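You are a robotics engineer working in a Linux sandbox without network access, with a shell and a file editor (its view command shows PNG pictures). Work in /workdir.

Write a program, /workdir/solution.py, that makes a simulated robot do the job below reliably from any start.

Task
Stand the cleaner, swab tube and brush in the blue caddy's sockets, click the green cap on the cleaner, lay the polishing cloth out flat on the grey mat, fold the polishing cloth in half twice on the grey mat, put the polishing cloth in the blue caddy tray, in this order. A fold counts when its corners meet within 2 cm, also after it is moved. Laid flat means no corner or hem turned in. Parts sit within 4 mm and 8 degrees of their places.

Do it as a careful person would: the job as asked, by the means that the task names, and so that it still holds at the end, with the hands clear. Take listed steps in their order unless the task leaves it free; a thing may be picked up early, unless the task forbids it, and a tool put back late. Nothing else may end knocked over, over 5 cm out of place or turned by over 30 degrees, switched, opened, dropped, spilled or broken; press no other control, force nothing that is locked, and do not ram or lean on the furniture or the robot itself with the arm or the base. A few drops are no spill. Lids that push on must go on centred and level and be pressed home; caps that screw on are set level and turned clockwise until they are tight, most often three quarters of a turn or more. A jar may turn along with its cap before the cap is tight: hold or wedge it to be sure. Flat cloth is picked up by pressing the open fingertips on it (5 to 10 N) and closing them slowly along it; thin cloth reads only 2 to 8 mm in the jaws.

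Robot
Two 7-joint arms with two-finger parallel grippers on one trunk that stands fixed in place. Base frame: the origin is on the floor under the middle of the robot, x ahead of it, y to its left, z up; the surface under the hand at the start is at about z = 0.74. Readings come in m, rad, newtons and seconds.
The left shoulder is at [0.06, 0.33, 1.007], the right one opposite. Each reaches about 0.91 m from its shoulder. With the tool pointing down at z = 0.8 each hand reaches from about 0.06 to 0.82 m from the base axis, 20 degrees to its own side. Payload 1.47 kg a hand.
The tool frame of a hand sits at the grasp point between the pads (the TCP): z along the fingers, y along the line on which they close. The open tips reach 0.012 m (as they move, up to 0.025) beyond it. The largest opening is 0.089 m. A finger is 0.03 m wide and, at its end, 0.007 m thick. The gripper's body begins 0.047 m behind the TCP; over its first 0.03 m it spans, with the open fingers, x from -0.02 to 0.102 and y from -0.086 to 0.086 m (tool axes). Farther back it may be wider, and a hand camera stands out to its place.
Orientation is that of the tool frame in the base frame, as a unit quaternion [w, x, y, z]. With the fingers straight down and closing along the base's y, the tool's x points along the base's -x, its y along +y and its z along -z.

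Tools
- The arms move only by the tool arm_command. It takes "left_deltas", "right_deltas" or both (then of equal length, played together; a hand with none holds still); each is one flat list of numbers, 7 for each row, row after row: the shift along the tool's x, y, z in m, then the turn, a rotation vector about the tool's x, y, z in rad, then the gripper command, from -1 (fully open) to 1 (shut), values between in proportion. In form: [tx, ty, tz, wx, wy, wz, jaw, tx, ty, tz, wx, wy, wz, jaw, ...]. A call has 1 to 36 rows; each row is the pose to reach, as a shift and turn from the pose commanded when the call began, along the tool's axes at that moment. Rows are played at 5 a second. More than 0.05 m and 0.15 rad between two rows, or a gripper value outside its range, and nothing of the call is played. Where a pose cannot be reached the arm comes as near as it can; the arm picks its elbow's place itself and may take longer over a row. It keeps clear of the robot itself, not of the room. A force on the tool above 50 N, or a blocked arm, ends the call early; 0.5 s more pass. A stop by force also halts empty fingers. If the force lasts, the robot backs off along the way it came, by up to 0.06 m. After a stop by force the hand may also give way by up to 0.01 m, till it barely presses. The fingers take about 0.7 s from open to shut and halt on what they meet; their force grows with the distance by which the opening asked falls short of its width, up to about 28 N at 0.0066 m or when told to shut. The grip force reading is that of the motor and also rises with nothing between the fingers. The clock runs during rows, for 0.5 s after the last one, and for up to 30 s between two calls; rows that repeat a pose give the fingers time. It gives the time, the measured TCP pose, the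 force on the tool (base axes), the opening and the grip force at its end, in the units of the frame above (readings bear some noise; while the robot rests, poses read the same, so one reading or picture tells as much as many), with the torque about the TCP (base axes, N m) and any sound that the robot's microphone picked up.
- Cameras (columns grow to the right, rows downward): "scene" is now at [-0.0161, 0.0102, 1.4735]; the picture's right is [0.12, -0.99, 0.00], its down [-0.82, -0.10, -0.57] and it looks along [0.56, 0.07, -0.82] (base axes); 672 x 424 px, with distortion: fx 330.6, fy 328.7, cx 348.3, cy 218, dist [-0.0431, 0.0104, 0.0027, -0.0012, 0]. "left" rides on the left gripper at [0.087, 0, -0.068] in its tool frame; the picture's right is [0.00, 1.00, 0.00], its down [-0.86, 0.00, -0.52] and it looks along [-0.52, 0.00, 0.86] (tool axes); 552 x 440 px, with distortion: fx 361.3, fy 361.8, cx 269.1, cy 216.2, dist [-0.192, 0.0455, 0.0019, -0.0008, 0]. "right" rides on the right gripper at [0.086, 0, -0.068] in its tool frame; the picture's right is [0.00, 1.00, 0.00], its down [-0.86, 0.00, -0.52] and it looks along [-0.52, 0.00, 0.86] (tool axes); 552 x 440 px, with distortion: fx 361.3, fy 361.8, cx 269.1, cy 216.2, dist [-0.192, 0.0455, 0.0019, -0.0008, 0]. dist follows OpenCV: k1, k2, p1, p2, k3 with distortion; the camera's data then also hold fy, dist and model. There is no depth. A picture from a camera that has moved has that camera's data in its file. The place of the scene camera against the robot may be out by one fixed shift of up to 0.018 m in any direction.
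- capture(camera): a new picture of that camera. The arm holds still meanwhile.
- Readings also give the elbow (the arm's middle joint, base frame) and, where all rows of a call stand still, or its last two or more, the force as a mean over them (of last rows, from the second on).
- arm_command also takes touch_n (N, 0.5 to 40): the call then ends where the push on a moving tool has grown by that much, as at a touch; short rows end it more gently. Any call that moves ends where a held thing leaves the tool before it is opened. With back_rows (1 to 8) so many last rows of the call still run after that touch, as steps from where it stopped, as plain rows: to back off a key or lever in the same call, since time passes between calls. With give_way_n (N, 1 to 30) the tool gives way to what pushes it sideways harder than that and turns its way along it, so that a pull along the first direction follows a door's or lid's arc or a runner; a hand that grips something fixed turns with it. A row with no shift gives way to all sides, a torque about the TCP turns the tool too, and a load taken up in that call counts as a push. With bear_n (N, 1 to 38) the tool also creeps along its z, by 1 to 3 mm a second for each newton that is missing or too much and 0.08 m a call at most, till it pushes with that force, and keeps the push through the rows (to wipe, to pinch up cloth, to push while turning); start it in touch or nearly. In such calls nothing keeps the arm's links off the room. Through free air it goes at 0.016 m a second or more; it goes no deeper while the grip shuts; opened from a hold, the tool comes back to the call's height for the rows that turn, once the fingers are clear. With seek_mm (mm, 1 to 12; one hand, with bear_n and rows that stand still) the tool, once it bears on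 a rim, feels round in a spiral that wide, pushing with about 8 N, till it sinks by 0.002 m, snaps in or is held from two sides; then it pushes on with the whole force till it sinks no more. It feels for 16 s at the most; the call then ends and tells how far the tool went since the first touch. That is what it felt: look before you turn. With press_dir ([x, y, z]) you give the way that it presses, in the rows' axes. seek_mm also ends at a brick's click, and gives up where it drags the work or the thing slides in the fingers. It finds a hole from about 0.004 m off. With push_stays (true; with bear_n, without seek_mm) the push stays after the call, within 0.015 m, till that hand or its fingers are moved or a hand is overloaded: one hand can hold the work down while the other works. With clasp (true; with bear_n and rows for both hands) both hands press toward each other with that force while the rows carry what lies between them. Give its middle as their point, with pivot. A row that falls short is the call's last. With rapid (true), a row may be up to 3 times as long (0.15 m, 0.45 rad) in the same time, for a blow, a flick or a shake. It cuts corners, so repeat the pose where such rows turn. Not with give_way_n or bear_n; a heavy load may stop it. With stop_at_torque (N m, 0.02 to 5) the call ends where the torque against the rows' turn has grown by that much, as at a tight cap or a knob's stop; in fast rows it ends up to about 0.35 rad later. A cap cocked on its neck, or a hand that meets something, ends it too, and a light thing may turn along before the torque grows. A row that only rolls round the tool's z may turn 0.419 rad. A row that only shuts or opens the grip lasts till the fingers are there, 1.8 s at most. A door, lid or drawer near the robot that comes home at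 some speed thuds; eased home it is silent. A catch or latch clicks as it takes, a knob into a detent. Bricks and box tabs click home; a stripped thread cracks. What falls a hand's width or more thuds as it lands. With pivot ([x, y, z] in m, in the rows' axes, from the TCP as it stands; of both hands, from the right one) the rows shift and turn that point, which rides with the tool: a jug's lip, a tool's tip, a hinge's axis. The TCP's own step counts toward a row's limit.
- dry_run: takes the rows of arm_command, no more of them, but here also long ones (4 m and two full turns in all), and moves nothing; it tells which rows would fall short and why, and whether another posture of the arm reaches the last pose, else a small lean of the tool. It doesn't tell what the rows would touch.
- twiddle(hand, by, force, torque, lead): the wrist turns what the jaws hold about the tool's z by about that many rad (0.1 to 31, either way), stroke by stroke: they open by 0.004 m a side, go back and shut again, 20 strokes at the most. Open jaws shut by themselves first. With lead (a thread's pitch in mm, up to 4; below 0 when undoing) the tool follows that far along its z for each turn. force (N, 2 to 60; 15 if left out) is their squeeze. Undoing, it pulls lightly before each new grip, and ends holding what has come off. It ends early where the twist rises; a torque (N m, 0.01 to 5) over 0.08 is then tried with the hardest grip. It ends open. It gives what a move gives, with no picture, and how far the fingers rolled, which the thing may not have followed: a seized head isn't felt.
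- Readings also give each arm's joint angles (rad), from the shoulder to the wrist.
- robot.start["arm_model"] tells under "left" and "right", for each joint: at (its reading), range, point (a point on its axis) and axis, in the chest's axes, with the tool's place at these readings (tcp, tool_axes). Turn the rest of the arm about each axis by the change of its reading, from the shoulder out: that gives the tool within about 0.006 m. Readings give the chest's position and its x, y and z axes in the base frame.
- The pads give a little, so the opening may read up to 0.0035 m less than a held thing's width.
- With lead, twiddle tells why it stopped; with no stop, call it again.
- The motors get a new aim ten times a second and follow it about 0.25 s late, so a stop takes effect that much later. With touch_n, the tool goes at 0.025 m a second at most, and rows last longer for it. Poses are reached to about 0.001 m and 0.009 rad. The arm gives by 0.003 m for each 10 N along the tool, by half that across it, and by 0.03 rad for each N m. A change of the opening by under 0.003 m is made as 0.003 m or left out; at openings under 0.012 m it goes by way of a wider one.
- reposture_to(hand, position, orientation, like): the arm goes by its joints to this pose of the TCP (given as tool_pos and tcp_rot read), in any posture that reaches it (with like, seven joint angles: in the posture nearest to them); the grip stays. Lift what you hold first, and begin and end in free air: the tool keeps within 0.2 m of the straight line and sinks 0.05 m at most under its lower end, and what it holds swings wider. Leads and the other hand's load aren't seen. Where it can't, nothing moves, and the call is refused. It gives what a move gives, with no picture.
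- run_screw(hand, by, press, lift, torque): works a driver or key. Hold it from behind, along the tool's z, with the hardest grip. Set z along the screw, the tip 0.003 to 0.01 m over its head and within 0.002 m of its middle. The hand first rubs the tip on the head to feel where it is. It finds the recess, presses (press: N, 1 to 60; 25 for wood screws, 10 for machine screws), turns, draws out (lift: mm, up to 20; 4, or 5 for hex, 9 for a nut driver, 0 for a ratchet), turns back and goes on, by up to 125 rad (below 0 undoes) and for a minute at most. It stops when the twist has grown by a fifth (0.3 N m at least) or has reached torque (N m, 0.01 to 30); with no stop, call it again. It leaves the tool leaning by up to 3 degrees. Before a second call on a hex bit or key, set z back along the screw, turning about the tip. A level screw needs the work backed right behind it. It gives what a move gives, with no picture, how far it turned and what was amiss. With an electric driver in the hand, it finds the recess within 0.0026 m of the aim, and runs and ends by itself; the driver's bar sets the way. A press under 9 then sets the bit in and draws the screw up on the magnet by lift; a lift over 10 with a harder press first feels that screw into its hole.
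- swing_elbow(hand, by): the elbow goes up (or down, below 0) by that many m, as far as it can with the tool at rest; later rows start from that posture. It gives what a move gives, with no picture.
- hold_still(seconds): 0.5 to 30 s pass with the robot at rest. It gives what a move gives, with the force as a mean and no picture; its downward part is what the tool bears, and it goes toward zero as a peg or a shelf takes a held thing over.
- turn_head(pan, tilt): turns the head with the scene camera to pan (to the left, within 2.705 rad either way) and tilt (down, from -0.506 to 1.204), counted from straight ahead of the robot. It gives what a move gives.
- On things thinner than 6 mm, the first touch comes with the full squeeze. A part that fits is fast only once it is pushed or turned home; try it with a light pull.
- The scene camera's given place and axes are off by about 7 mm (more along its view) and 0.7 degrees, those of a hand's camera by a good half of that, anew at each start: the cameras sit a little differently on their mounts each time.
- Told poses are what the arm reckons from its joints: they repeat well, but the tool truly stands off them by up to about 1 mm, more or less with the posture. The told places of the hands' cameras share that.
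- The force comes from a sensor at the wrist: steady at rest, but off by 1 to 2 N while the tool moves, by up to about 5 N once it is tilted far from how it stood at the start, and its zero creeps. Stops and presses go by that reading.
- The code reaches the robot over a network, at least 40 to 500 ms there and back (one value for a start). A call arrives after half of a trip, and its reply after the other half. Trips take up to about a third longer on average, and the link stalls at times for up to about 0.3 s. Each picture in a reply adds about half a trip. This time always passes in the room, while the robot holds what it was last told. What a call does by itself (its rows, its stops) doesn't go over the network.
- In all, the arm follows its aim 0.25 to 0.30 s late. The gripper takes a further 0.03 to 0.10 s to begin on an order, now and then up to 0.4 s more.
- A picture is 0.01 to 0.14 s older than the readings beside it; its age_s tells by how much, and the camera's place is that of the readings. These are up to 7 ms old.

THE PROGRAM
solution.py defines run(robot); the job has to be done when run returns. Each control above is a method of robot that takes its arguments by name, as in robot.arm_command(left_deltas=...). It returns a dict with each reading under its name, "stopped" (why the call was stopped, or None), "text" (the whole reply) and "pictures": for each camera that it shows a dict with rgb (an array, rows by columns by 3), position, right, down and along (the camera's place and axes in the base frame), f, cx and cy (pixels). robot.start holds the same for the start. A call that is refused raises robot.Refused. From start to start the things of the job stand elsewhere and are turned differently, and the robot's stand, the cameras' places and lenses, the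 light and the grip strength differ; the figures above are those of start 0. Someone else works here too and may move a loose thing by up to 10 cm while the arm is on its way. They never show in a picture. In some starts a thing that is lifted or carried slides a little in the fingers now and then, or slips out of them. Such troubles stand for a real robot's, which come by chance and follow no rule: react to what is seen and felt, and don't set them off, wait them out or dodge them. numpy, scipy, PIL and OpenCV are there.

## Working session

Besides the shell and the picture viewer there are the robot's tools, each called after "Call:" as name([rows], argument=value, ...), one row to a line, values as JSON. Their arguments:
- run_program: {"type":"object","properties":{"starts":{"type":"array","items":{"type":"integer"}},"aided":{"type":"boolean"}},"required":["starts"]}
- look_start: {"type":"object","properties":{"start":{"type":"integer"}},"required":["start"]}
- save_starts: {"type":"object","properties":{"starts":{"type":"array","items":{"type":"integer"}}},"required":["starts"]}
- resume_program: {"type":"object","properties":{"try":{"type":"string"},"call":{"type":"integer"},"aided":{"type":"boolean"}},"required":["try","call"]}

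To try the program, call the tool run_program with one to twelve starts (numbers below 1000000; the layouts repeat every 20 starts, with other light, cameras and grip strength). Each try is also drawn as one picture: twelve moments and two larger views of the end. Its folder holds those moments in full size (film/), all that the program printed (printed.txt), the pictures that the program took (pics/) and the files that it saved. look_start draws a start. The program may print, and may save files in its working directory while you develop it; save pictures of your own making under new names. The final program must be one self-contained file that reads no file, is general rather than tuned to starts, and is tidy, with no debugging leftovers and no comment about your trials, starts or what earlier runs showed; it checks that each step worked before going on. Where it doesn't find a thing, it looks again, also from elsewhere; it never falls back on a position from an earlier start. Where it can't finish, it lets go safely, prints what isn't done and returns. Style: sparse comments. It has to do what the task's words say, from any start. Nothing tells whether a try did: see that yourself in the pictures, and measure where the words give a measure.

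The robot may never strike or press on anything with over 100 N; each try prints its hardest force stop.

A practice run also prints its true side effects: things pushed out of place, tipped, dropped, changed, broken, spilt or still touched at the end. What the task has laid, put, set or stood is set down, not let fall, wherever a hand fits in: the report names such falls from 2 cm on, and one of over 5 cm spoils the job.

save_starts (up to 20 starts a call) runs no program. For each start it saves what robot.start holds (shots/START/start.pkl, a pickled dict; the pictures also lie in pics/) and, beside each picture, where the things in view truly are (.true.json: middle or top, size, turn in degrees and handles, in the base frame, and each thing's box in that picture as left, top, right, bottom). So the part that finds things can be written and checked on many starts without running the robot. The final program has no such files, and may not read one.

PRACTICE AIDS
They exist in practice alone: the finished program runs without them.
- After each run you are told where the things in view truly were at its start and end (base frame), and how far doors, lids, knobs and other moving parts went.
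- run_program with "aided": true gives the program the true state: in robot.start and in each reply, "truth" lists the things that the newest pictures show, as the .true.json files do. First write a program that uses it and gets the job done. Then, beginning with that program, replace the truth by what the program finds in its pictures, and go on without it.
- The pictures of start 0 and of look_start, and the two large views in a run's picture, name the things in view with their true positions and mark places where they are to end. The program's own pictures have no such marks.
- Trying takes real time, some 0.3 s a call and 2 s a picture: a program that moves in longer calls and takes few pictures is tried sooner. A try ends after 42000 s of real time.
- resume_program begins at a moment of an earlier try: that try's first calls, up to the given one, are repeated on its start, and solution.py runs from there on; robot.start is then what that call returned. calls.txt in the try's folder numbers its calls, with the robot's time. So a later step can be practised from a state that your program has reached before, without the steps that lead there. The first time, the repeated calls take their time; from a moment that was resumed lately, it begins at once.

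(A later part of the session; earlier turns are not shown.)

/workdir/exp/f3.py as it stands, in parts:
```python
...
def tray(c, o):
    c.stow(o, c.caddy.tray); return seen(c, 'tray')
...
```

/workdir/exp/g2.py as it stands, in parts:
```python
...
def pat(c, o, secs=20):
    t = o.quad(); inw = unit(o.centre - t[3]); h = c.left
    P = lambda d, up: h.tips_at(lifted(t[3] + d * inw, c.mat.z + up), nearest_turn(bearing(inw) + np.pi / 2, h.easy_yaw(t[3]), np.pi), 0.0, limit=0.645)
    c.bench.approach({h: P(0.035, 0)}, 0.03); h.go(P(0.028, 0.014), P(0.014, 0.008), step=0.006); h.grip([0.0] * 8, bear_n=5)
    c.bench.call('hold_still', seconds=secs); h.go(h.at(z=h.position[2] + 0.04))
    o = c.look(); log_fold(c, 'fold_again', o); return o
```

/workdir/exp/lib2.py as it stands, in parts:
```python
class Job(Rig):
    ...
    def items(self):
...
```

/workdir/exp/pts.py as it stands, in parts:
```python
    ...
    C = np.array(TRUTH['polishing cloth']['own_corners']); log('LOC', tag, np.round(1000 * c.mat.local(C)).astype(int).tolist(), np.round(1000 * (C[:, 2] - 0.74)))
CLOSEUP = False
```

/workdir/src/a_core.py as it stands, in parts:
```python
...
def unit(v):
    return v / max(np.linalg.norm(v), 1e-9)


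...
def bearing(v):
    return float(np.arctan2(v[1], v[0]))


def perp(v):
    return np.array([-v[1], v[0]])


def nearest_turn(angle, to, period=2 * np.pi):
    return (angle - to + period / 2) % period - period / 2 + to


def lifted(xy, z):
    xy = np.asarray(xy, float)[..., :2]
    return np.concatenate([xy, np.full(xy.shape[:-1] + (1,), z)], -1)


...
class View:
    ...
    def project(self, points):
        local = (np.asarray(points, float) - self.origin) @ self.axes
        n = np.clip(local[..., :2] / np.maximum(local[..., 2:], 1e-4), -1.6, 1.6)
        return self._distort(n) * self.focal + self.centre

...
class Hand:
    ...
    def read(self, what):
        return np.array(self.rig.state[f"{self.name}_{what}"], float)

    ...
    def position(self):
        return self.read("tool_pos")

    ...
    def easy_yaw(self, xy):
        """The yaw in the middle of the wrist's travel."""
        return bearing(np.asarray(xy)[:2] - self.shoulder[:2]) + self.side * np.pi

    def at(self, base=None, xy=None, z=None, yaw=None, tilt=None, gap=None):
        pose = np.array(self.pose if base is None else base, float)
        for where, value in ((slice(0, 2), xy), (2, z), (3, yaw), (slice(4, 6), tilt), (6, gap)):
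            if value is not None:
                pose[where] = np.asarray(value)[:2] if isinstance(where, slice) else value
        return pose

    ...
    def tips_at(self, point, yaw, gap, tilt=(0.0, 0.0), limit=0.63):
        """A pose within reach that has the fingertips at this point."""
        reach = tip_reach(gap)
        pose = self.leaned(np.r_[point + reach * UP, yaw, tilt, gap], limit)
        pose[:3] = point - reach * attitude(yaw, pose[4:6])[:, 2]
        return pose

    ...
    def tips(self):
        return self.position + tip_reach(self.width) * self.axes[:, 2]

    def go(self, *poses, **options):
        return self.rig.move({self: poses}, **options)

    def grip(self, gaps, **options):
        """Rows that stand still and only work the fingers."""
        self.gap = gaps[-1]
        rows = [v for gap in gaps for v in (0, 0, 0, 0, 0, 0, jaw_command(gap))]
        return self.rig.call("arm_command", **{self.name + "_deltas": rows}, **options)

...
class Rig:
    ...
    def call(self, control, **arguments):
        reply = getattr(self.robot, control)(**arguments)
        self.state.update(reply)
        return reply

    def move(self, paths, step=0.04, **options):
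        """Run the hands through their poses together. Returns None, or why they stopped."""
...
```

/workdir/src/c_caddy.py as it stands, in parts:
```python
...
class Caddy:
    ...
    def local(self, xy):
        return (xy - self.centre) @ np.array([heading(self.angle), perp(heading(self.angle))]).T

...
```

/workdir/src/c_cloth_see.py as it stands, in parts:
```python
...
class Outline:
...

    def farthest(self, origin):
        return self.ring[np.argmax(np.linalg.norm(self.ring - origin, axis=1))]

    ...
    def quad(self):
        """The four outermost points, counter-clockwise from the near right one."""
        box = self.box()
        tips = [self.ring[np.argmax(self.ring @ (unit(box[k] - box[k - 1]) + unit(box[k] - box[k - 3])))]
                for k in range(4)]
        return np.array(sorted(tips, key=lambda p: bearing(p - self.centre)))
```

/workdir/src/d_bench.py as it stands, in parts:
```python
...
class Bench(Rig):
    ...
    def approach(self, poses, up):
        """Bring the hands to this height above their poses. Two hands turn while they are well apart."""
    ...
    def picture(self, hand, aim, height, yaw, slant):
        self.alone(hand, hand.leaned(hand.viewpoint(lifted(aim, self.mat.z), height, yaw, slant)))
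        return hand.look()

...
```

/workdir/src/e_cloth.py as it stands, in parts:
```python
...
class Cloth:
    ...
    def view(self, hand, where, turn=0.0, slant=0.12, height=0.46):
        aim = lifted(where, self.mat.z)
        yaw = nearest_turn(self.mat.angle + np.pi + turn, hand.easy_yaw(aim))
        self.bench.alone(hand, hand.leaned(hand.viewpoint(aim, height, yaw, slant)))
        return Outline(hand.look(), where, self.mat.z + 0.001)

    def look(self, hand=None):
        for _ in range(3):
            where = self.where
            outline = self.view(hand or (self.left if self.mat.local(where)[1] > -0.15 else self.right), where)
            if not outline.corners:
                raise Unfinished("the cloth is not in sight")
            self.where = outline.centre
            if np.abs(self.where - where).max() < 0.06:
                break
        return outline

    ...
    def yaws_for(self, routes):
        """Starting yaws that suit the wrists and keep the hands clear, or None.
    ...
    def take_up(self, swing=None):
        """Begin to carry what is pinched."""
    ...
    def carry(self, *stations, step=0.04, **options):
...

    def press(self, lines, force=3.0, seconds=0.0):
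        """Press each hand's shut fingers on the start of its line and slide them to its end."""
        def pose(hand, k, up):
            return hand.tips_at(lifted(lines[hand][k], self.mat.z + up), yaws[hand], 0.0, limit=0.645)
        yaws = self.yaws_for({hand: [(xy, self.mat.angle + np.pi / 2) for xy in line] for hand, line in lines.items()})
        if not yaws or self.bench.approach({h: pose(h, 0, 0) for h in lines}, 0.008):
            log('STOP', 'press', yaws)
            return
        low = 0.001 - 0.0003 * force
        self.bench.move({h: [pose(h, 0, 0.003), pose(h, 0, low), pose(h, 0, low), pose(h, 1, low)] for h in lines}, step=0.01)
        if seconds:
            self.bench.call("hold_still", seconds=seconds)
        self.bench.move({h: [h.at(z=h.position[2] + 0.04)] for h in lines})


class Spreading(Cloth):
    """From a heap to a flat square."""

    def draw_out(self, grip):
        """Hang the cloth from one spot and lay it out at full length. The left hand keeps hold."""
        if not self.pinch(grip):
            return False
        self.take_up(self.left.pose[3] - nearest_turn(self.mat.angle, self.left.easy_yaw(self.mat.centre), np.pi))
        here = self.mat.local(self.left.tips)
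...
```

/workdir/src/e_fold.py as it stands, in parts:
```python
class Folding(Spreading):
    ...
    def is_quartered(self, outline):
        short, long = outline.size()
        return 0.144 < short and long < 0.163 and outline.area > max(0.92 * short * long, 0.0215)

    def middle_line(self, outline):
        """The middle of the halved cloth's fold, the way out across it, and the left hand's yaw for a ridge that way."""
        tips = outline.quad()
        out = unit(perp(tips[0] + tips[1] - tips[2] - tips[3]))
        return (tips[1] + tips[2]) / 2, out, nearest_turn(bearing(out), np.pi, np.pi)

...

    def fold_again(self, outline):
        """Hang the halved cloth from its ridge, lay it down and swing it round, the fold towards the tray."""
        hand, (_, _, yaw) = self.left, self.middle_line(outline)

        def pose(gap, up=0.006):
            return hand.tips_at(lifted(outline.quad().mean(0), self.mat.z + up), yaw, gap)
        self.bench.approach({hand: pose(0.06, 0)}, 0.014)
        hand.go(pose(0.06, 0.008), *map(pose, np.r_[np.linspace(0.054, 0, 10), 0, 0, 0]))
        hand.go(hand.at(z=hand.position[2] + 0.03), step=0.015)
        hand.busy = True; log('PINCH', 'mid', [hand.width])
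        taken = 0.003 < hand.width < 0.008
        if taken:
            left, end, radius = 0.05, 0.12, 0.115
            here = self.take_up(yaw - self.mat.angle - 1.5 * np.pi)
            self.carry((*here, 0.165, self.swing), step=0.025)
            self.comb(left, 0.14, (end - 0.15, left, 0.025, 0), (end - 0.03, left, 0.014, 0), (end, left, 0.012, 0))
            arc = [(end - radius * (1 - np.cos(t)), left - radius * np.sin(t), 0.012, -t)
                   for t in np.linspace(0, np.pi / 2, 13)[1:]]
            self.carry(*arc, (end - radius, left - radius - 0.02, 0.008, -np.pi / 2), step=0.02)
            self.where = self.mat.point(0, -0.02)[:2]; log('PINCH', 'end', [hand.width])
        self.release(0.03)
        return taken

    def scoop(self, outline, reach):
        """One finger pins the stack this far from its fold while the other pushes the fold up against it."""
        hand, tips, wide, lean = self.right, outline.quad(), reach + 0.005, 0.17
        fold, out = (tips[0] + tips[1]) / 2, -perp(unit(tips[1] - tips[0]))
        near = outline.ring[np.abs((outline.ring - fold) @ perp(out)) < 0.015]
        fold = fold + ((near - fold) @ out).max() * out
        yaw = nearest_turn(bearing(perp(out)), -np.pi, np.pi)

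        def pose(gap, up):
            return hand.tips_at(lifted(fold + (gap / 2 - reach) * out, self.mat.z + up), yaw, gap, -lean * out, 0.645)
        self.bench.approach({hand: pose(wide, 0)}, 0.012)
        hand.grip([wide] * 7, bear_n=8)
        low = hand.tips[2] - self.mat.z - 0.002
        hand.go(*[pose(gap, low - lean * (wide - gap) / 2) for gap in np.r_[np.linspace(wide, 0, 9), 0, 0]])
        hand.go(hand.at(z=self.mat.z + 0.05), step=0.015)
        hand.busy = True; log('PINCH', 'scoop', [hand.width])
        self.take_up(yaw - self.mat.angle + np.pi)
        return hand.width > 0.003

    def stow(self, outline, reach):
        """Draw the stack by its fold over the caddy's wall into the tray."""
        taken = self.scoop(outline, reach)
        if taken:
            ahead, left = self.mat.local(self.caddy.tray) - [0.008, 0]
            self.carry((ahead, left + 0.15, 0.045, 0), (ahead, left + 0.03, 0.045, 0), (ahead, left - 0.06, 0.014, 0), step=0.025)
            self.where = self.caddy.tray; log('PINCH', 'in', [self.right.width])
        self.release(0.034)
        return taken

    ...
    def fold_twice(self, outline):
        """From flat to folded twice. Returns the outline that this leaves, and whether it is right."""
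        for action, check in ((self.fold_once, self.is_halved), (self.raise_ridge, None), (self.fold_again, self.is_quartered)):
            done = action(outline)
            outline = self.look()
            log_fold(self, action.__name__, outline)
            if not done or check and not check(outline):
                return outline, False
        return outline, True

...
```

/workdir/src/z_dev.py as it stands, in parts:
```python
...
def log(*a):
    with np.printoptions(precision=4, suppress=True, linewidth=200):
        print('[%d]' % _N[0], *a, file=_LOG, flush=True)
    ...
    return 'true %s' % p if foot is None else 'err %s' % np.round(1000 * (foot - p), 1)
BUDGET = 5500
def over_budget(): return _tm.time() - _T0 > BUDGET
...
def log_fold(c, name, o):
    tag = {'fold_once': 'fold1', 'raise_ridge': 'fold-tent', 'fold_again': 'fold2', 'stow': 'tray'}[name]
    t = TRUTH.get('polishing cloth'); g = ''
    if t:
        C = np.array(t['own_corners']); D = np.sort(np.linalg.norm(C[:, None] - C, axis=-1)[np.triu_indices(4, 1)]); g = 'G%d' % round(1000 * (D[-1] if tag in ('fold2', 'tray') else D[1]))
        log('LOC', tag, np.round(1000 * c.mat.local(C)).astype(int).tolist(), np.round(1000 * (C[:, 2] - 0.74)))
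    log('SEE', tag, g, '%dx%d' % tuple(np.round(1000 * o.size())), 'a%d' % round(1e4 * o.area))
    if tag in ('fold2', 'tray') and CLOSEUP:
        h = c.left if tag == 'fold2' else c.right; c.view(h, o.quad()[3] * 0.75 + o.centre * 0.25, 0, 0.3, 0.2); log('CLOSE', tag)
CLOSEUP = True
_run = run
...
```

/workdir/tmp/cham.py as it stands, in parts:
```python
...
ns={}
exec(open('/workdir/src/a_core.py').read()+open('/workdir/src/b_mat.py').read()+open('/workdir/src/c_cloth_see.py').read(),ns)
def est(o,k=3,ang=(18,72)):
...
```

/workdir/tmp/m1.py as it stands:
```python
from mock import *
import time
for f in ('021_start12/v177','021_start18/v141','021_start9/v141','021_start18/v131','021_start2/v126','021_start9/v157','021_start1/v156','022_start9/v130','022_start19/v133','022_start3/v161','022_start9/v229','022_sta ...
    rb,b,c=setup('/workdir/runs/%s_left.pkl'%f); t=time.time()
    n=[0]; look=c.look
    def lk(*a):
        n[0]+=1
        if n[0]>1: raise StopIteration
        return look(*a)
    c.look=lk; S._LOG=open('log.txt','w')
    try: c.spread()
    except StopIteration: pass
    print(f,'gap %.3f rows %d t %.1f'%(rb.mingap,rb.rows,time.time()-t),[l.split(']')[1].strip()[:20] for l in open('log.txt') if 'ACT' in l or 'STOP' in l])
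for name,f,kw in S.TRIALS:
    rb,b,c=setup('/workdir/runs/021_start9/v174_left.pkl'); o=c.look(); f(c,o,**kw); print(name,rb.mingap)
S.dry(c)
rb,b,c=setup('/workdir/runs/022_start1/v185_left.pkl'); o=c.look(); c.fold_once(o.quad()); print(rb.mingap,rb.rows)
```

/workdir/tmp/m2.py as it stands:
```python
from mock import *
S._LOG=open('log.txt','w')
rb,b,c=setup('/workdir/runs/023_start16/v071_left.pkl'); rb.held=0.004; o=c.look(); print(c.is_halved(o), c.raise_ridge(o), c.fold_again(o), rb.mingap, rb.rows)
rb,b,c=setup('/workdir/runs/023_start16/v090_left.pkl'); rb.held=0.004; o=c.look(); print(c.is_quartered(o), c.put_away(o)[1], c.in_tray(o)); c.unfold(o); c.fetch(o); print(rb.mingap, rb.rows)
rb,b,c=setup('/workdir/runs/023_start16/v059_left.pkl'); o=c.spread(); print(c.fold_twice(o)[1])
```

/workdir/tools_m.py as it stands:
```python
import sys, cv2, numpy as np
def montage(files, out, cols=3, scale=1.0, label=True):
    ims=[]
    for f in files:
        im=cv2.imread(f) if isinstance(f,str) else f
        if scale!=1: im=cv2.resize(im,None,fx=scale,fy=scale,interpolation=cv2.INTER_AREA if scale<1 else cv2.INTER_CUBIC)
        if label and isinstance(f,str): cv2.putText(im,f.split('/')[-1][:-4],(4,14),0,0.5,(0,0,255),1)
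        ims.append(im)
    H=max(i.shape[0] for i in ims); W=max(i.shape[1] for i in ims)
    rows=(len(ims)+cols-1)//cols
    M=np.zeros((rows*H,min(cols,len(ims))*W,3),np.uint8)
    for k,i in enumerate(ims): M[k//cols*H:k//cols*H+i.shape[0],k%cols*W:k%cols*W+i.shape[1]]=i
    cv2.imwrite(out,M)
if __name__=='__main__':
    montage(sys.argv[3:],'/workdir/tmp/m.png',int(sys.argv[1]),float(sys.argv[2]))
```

```bash
cd /workdir && python tv.py 5 0.21 0.0017 runs/028_start107/v{166,178,234,240,245,255,261,268}_*.pkl runs/028_start106/v{174,186}_*.pkl runs/028_start101/v{207,213,221,233,241,247,264,270}_*.pkl runs/028_start110/v{164,172}_*.pkl; grep -n "" runs/028_start107/log.txt | sed -n '/\[261\] SEE/,/\[268\] SEE/p' | cut -c1-170
```

```text
473:[261] SEE area 0.0843 0.97 [291. 289. 274. 287.] [407. 400.] z [ 1.  1. 11.  1.] [(93, 3, [28, 28]), (95, 3, [2, 28]), (93, 3, [4, 2]), (92, 2, [7, 27])] 1 5 [286. 28
474:[261] ACT smooth
475:[262]   . l t787 r4222 [ 0.464  0.22   0.772  4.704 -0.001 -0.004  0.   ] w 0.0 F [-0.1  0.2 -0.2]   
476:[262]   . r t787 r4222 [ 0.466  0.     0.773 -1.582  0.001 -0.004  0.   ] w 0.0 F [-0.2  0.5  1.1]   
477:[263]   . l t789 r4238 [ 0.449  0.235  0.766  4.697  0.001 -0.01   0.   ] w 0.0 F [-0.6 -6.9  2. ]   
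478:[263]   . r t789 r4238 [ 0.447 -0.012  0.766 -1.574  0.006  0.008  0.   ] w 0.0 F [0.4 7.4 1.1]   
479:[264]   . l t790 r4251 [ 0.448  0.235  0.804  4.698 -0.    -0.008  0.   ] w 0.0 F [-0.6 -6.5 -0.6]   
480:[264]   . r t790 r4251 [ 0.447 -0.013  0.805 -1.576  0.007  0.01   0.   ] w 0.0 F [0.3 7.3 0.4]   
481:[264] STOP press None
482:[265]   . l t796 r4274 [0.57  0.11  1.108 3.136 0.305 0.009 0.089] w 0.0888 F [-0.5  0.3 -0.8]   
483:[265]   . r t796 r4274 [ 0.382 -0.292  1.022 -2.698 -0.002 -0.011  0.089] w 0.0888 F [-0.3  0.9  0.4]   
484:[266]   pic left [[0.387, -0.143, 0.763], [0.51, 0.089, 0.756], [0.63, -0.002, 0.748], [0.466, -0.188, 0.76]] 0.54 0.779
485:[267]   . l t799 r4279 [ 0.474 -0.02   1.109  3.14   0.311 -0.006  0.089] w 0.0888 F [-0.3  0.4 -0.6]   
486:[268]   pic left [[0.387, -0.143, 0.763], [0.51, 0.089, 0.756], [0.63, -0.002, 0.748], [0.466, -0.188, 0.76]] 0.54 0.779
487:[268] SEE area 0.0462 0.54 [ 91. 263. 151. 248.] [281. 281.] z [23. 16.  8. 20.] [(65, 2, [8, 2]), (92, 1, [21, 12]), (92, 1, [11, 21]), (94, 2, [6, 5])] 0 1 [257. 15
```

View /workdir/tmp/m.png

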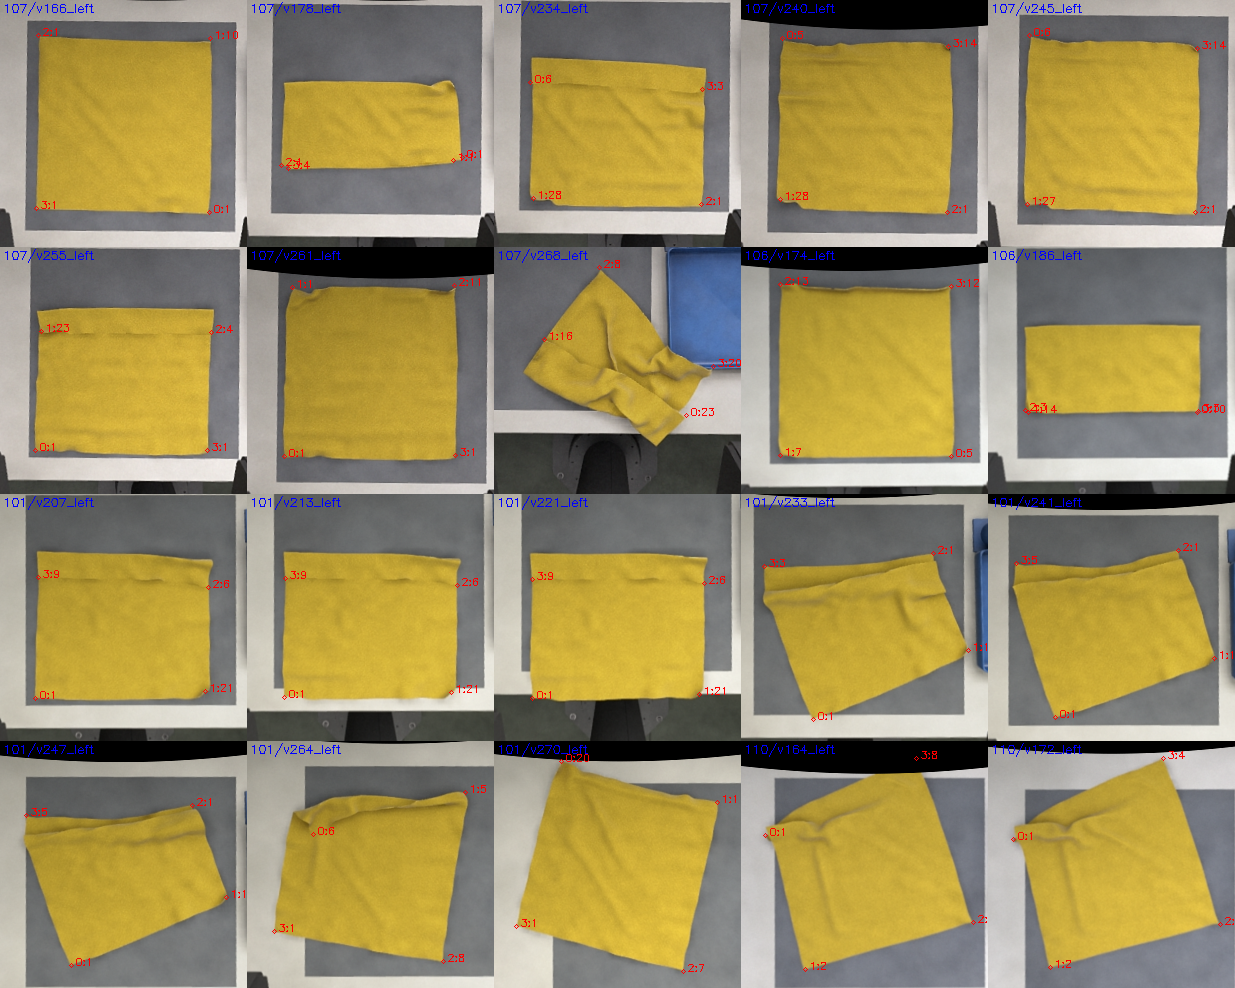

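```bash
cd /workdir && python - <<'E'
s=open('src/e_cloth.py').read()
old=s[s.index('    def press(self, lines'):s.index('class Spreading')]
new='''    def press(self, lines):
        """Press each hand's shut fingers on the start of its line and slide them to its end."""
        def pose(hand, k, up, gap=0.0):
            return hand.tips_at(lifted(lines[hand][k], self.mat.z + up), yaws[hand], gap, limit=0.645)
        for turn in (np.pi / 2, 0.0):
            yaws = self.yaws_for({hand: [(xy, self.mat.angle + turn) for xy in line] for hand, line in lines.items()})
            if yaws:
                break
        if not yaws or self.bench.approach({h: pose(h, 0, 0) for h in lines}, 0.008):
            log('STOP', 'press', yaws)
            return
        self.bench.move({h: [pose(h, 0, 0.003), pose(h, 0, 0), pose(h, 0, 0), pose(h, 1, 0)] for h in lines}, step=0.01)
        self.bench.move({h: [pose(h, 1, 0.006), *[pose(h, 1, up, 0.02) for up in (0.008, 0.008, 0.04)]] for h in lines})


'''
s=s.replace(old,new)
s=s.replace("            if np.abs(self.where - where).max() < 0.06:","            if np.abs(self.where - where).max() < 0.06 and not outline.is_cut():")
open('src/e_cloth.py','w').write(s)
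s=open('src/c_cloth_see.py').read()
s=s.replace('''    def farthest(self, origin):''','''    def is_cut(self):
        """Whether the outline runs into the border of the picture."""
        pixels = self.view.project(lifted(self.ring, self.z))
        return pixels.min() < 3 or (self.view.rgb.shape[1::-1] - pixels).min() < 4

    def farthest(self, origin):''')
s+='''
    def chamfer(self, tip):
        """Length of the cut across this corner of a stack: how far the corners of its layers lie apart, at least."""
        box = self.box()
        k = np.argmin(np.linalg.norm(box - tip, axis=1))
        u, v = unit(box[k] - box[k - 1]), unit(box[k] - box[k - 3])
        return np.linalg.norm(self.ring[np.argmax(self.ring @ (3 * u + v))] - self.ring[np.argmax(self.ring @ (u + 3 * v))])
'''
open('src/c_cloth_see.py','w').write(s)
s=open('src/e_fold.py').read()
s=s.replace('''        return 0.144 < short and long < 0.163 and outline.area > max(0.92 * short * long, 0.0215)
''','''        return (0.144 < short and long < 0.163 and outline.area > max(0.92 * short * long, 0.0212)
                and outline.chamfer(outline.quad()[3]) < 0.0215)
''')
old=s[s.index('    def fold_again('):s.index("        hand.busy = True; log('PINCH', 'mid'")]
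new='''    def take_ridge(self, outline):
        """Crease the ridge at its open end, so that the layers lie close there, then pinch its middle."""
        hand, tips, (_, out, yaw) = self.left, outline.quad(), self.middle_line(outline)
        end, middle = (tips[0] + tips[3]) / 2 + 0.018 * out, tips.mean(0)

        def poses(xy, gaps, ups):
            return [hand.tips_at(lifted(xy, self.mat.z + up), yaw, gap) for gap, up in np.broadcast(gaps, ups)]
        self.bench.approach({hand: poses(end, 0.06, 0.0)[0]}, 0.015)
        hand.go(*poses(end, 0.06, 0.009), *poses(end, np.r_[np.linspace(0.054, 0, 10), 0, 0, 0], 0.007)); log('PINCH', 'hem', [hand.width])
        hand.go(*poses(end, 0.0, (0.03, 0.03, 0.025)), step=0.012)
        hand.go(*poses(end, (0.01, 0.02, 0.03, 0.04), 0.025), *poses(middle, 0.05, (0.025, 0.014)), step=0.02)
        hand.go(*poses(middle, np.r_[np.linspace(0.044, 0, 8), 0, 0, 0], 0.012))
        hand.go(hand.at(z=hand.position[2] + 0.03), step=0.015)
        hand.busy = True; log('PINCH', 'mid', [hand.width])
        return 0.003 < hand.width < 0.008

    def fold_again(self, outline):
        """Hang the halved cloth from its ridge, lay it down and swing it round, the fold towards the tray."""
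'''
s=s.replace(old,new)
s=s.replace('''        hand.busy = True; log('PINCH', 'mid', [hand.width])
        taken = 0.003 < hand.width < 0.008
''','''        taken = self.take_ridge(outline)
''')
s=s.replace("self.take_up(yaw - self.mat.angle - 1.5 * np.pi)","self.take_up(self.left.pose[3] - self.mat.angle - 1.5 * np.pi)").replace("log('PINCH', 'end', [hand.width])","log('PINCH', 'end', [self.left.width])")
s=s.replace('''    def scoop(self''','''    def pat(self, outline):
        """Hold the stack's four corners down for a while, to take the curl out of them."""
        hand, tip = self.left, outline.quad()[3]
        inward = unit(outline.centre - tip)
        yaw = nearest_turn(bearing(perp(inward)), hand.easy_yaw(tip), np.pi)

        def pose(inset, up, gap=0.0):
            return hand.tips_at(lifted(tip + inset * inward, self.mat.z + up), yaw, gap, limit=0.645)
        if not self.bench.approach({hand: pose(0.035, 0)}, 0.03):
            hand.go(pose(0.028, 0.014), pose(0.015, 0.008), step=0.006)
            hand.grip([0.0] * 8, bear_n=5, push_stays=True)
            self.bench.call("hold_still", seconds=25)
            hand.go(pose(0.015, 0.009), *[pose(0.015, up, 0.02) for up in (0.012, 0.012, 0.04)])
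        return True

    def scoop(self''')
s=s.replace('''        for action, check in ((self.fold_once, self.is_halved), (self.raise_ridge, None), (self.fold_again, self.is_quartered)):
''','''        for action, check in ((self.fold_once, self.is_halved), (self.raise_ridge, None),
                              (self.fold_again, None), (self.pat, self.is_quartered)):
''')
s=s.replace("self.mat.local(self.caddy.tray) - [0.008, 0]","self.mat.local(self.caddy.tray)")
s=s.replace("self.carry((ahead, left + 0.15, 0.045, 0), (ahead, left + 0.03, 0.045, 0), (ahead, left - 0.06, 0.014, 0), step=0.025)",
"self.carry((ahead, left + 0.16, 0.075, 0), (ahead, left + 0.06, 0.075, 0), (ahead, left, 0.045, 0),\n                       (ahead, left - 0.063, 0.014, 0), step=0.025)")
open('src/e_fold.py','w').write(s)
s=open('src/z_dev.py').read()
s=s.replace("'stow': 'tray'}","'stow': 'tray', 'pat': 'fold2p'}").replace("tag in ('fold2', 'tray') else D[1]","tag in ('fold2', 'fold2p', 'tray') else D[1]").replace("'a%d' % round(1e4 * o.area))","'a%d' % round(1e4 * o.area), 'c%d' % round(1000 * o.chamfer(o.quad()[3])))").replace("CLOSEUP = True","CLOSEUP = False")
s=s.replace("BUDGET = 5500","BUDGET = 6000")
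open('src/z_dev.py','w').write(s)
E
./build.sh src/z_dev.py; cd tmp; sed -i 's/print(c.is_quartered(o),/print(c.pat(o), c.is_quartered(o),/' m2.py; python m2.py; python m1.py 2>&1 | head -15 | cut -c1-150
```

```text
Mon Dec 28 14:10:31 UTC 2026
True True True 0.35621013159001347 159
True True False False
0.18599544747372365 387
False
021_start12/v177 gap 0.217 rows 65 t 0.1 ['ACT wipe [array([0.7']
021_start18/v141 gap 0.150 rows 60 t 0.1 ['ACT wipe [array([0.8']
021_start9/v141 gap 0.357 rows 59 t 0.1 ['ACT wipe [array([0.6']
021_start18/v131 gap 0.132 rows 95 t 0.1 ['ACT hem 0']
021_start2/v126 gap 0.141 rows 98 t 0.1 ['ACT hem 0']
021_start9/v157 gap 0.176 rows 39 t 0.1 ['ACT shift']
021_start1/v156 gap 0.237 rows 184 t 0.2 ['ACT open']
022_start9/v130 gap 0.211 rows 170 t 0.2 ['ACT open']
022_start19/v133 gap 0.243 rows 171 t 0.2 ['ACT open']
022_start3/v161 gap 0.335 rows 64 t 0.2 ['ACT wipe [array([0.5']
022_start9/v229 gap 0.361 rows 10 t 0.1 ['ACT wipe [array([0.7', 'STOP plough None']
022_start9/v167 gap 0.250 rows 38 t 0.1 ['ACT shift']
022_start5/v139 gap 0.147 rows 84 t 0.1 ['ACT smooth']
022_start9/v108 gap 0.278 rows 107 t 0.2 ['ACT open', 'STOP pinch False']
022_start16/v127 gap 0.244 rows 97 t 0.1 ['ACT hem 0']
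```

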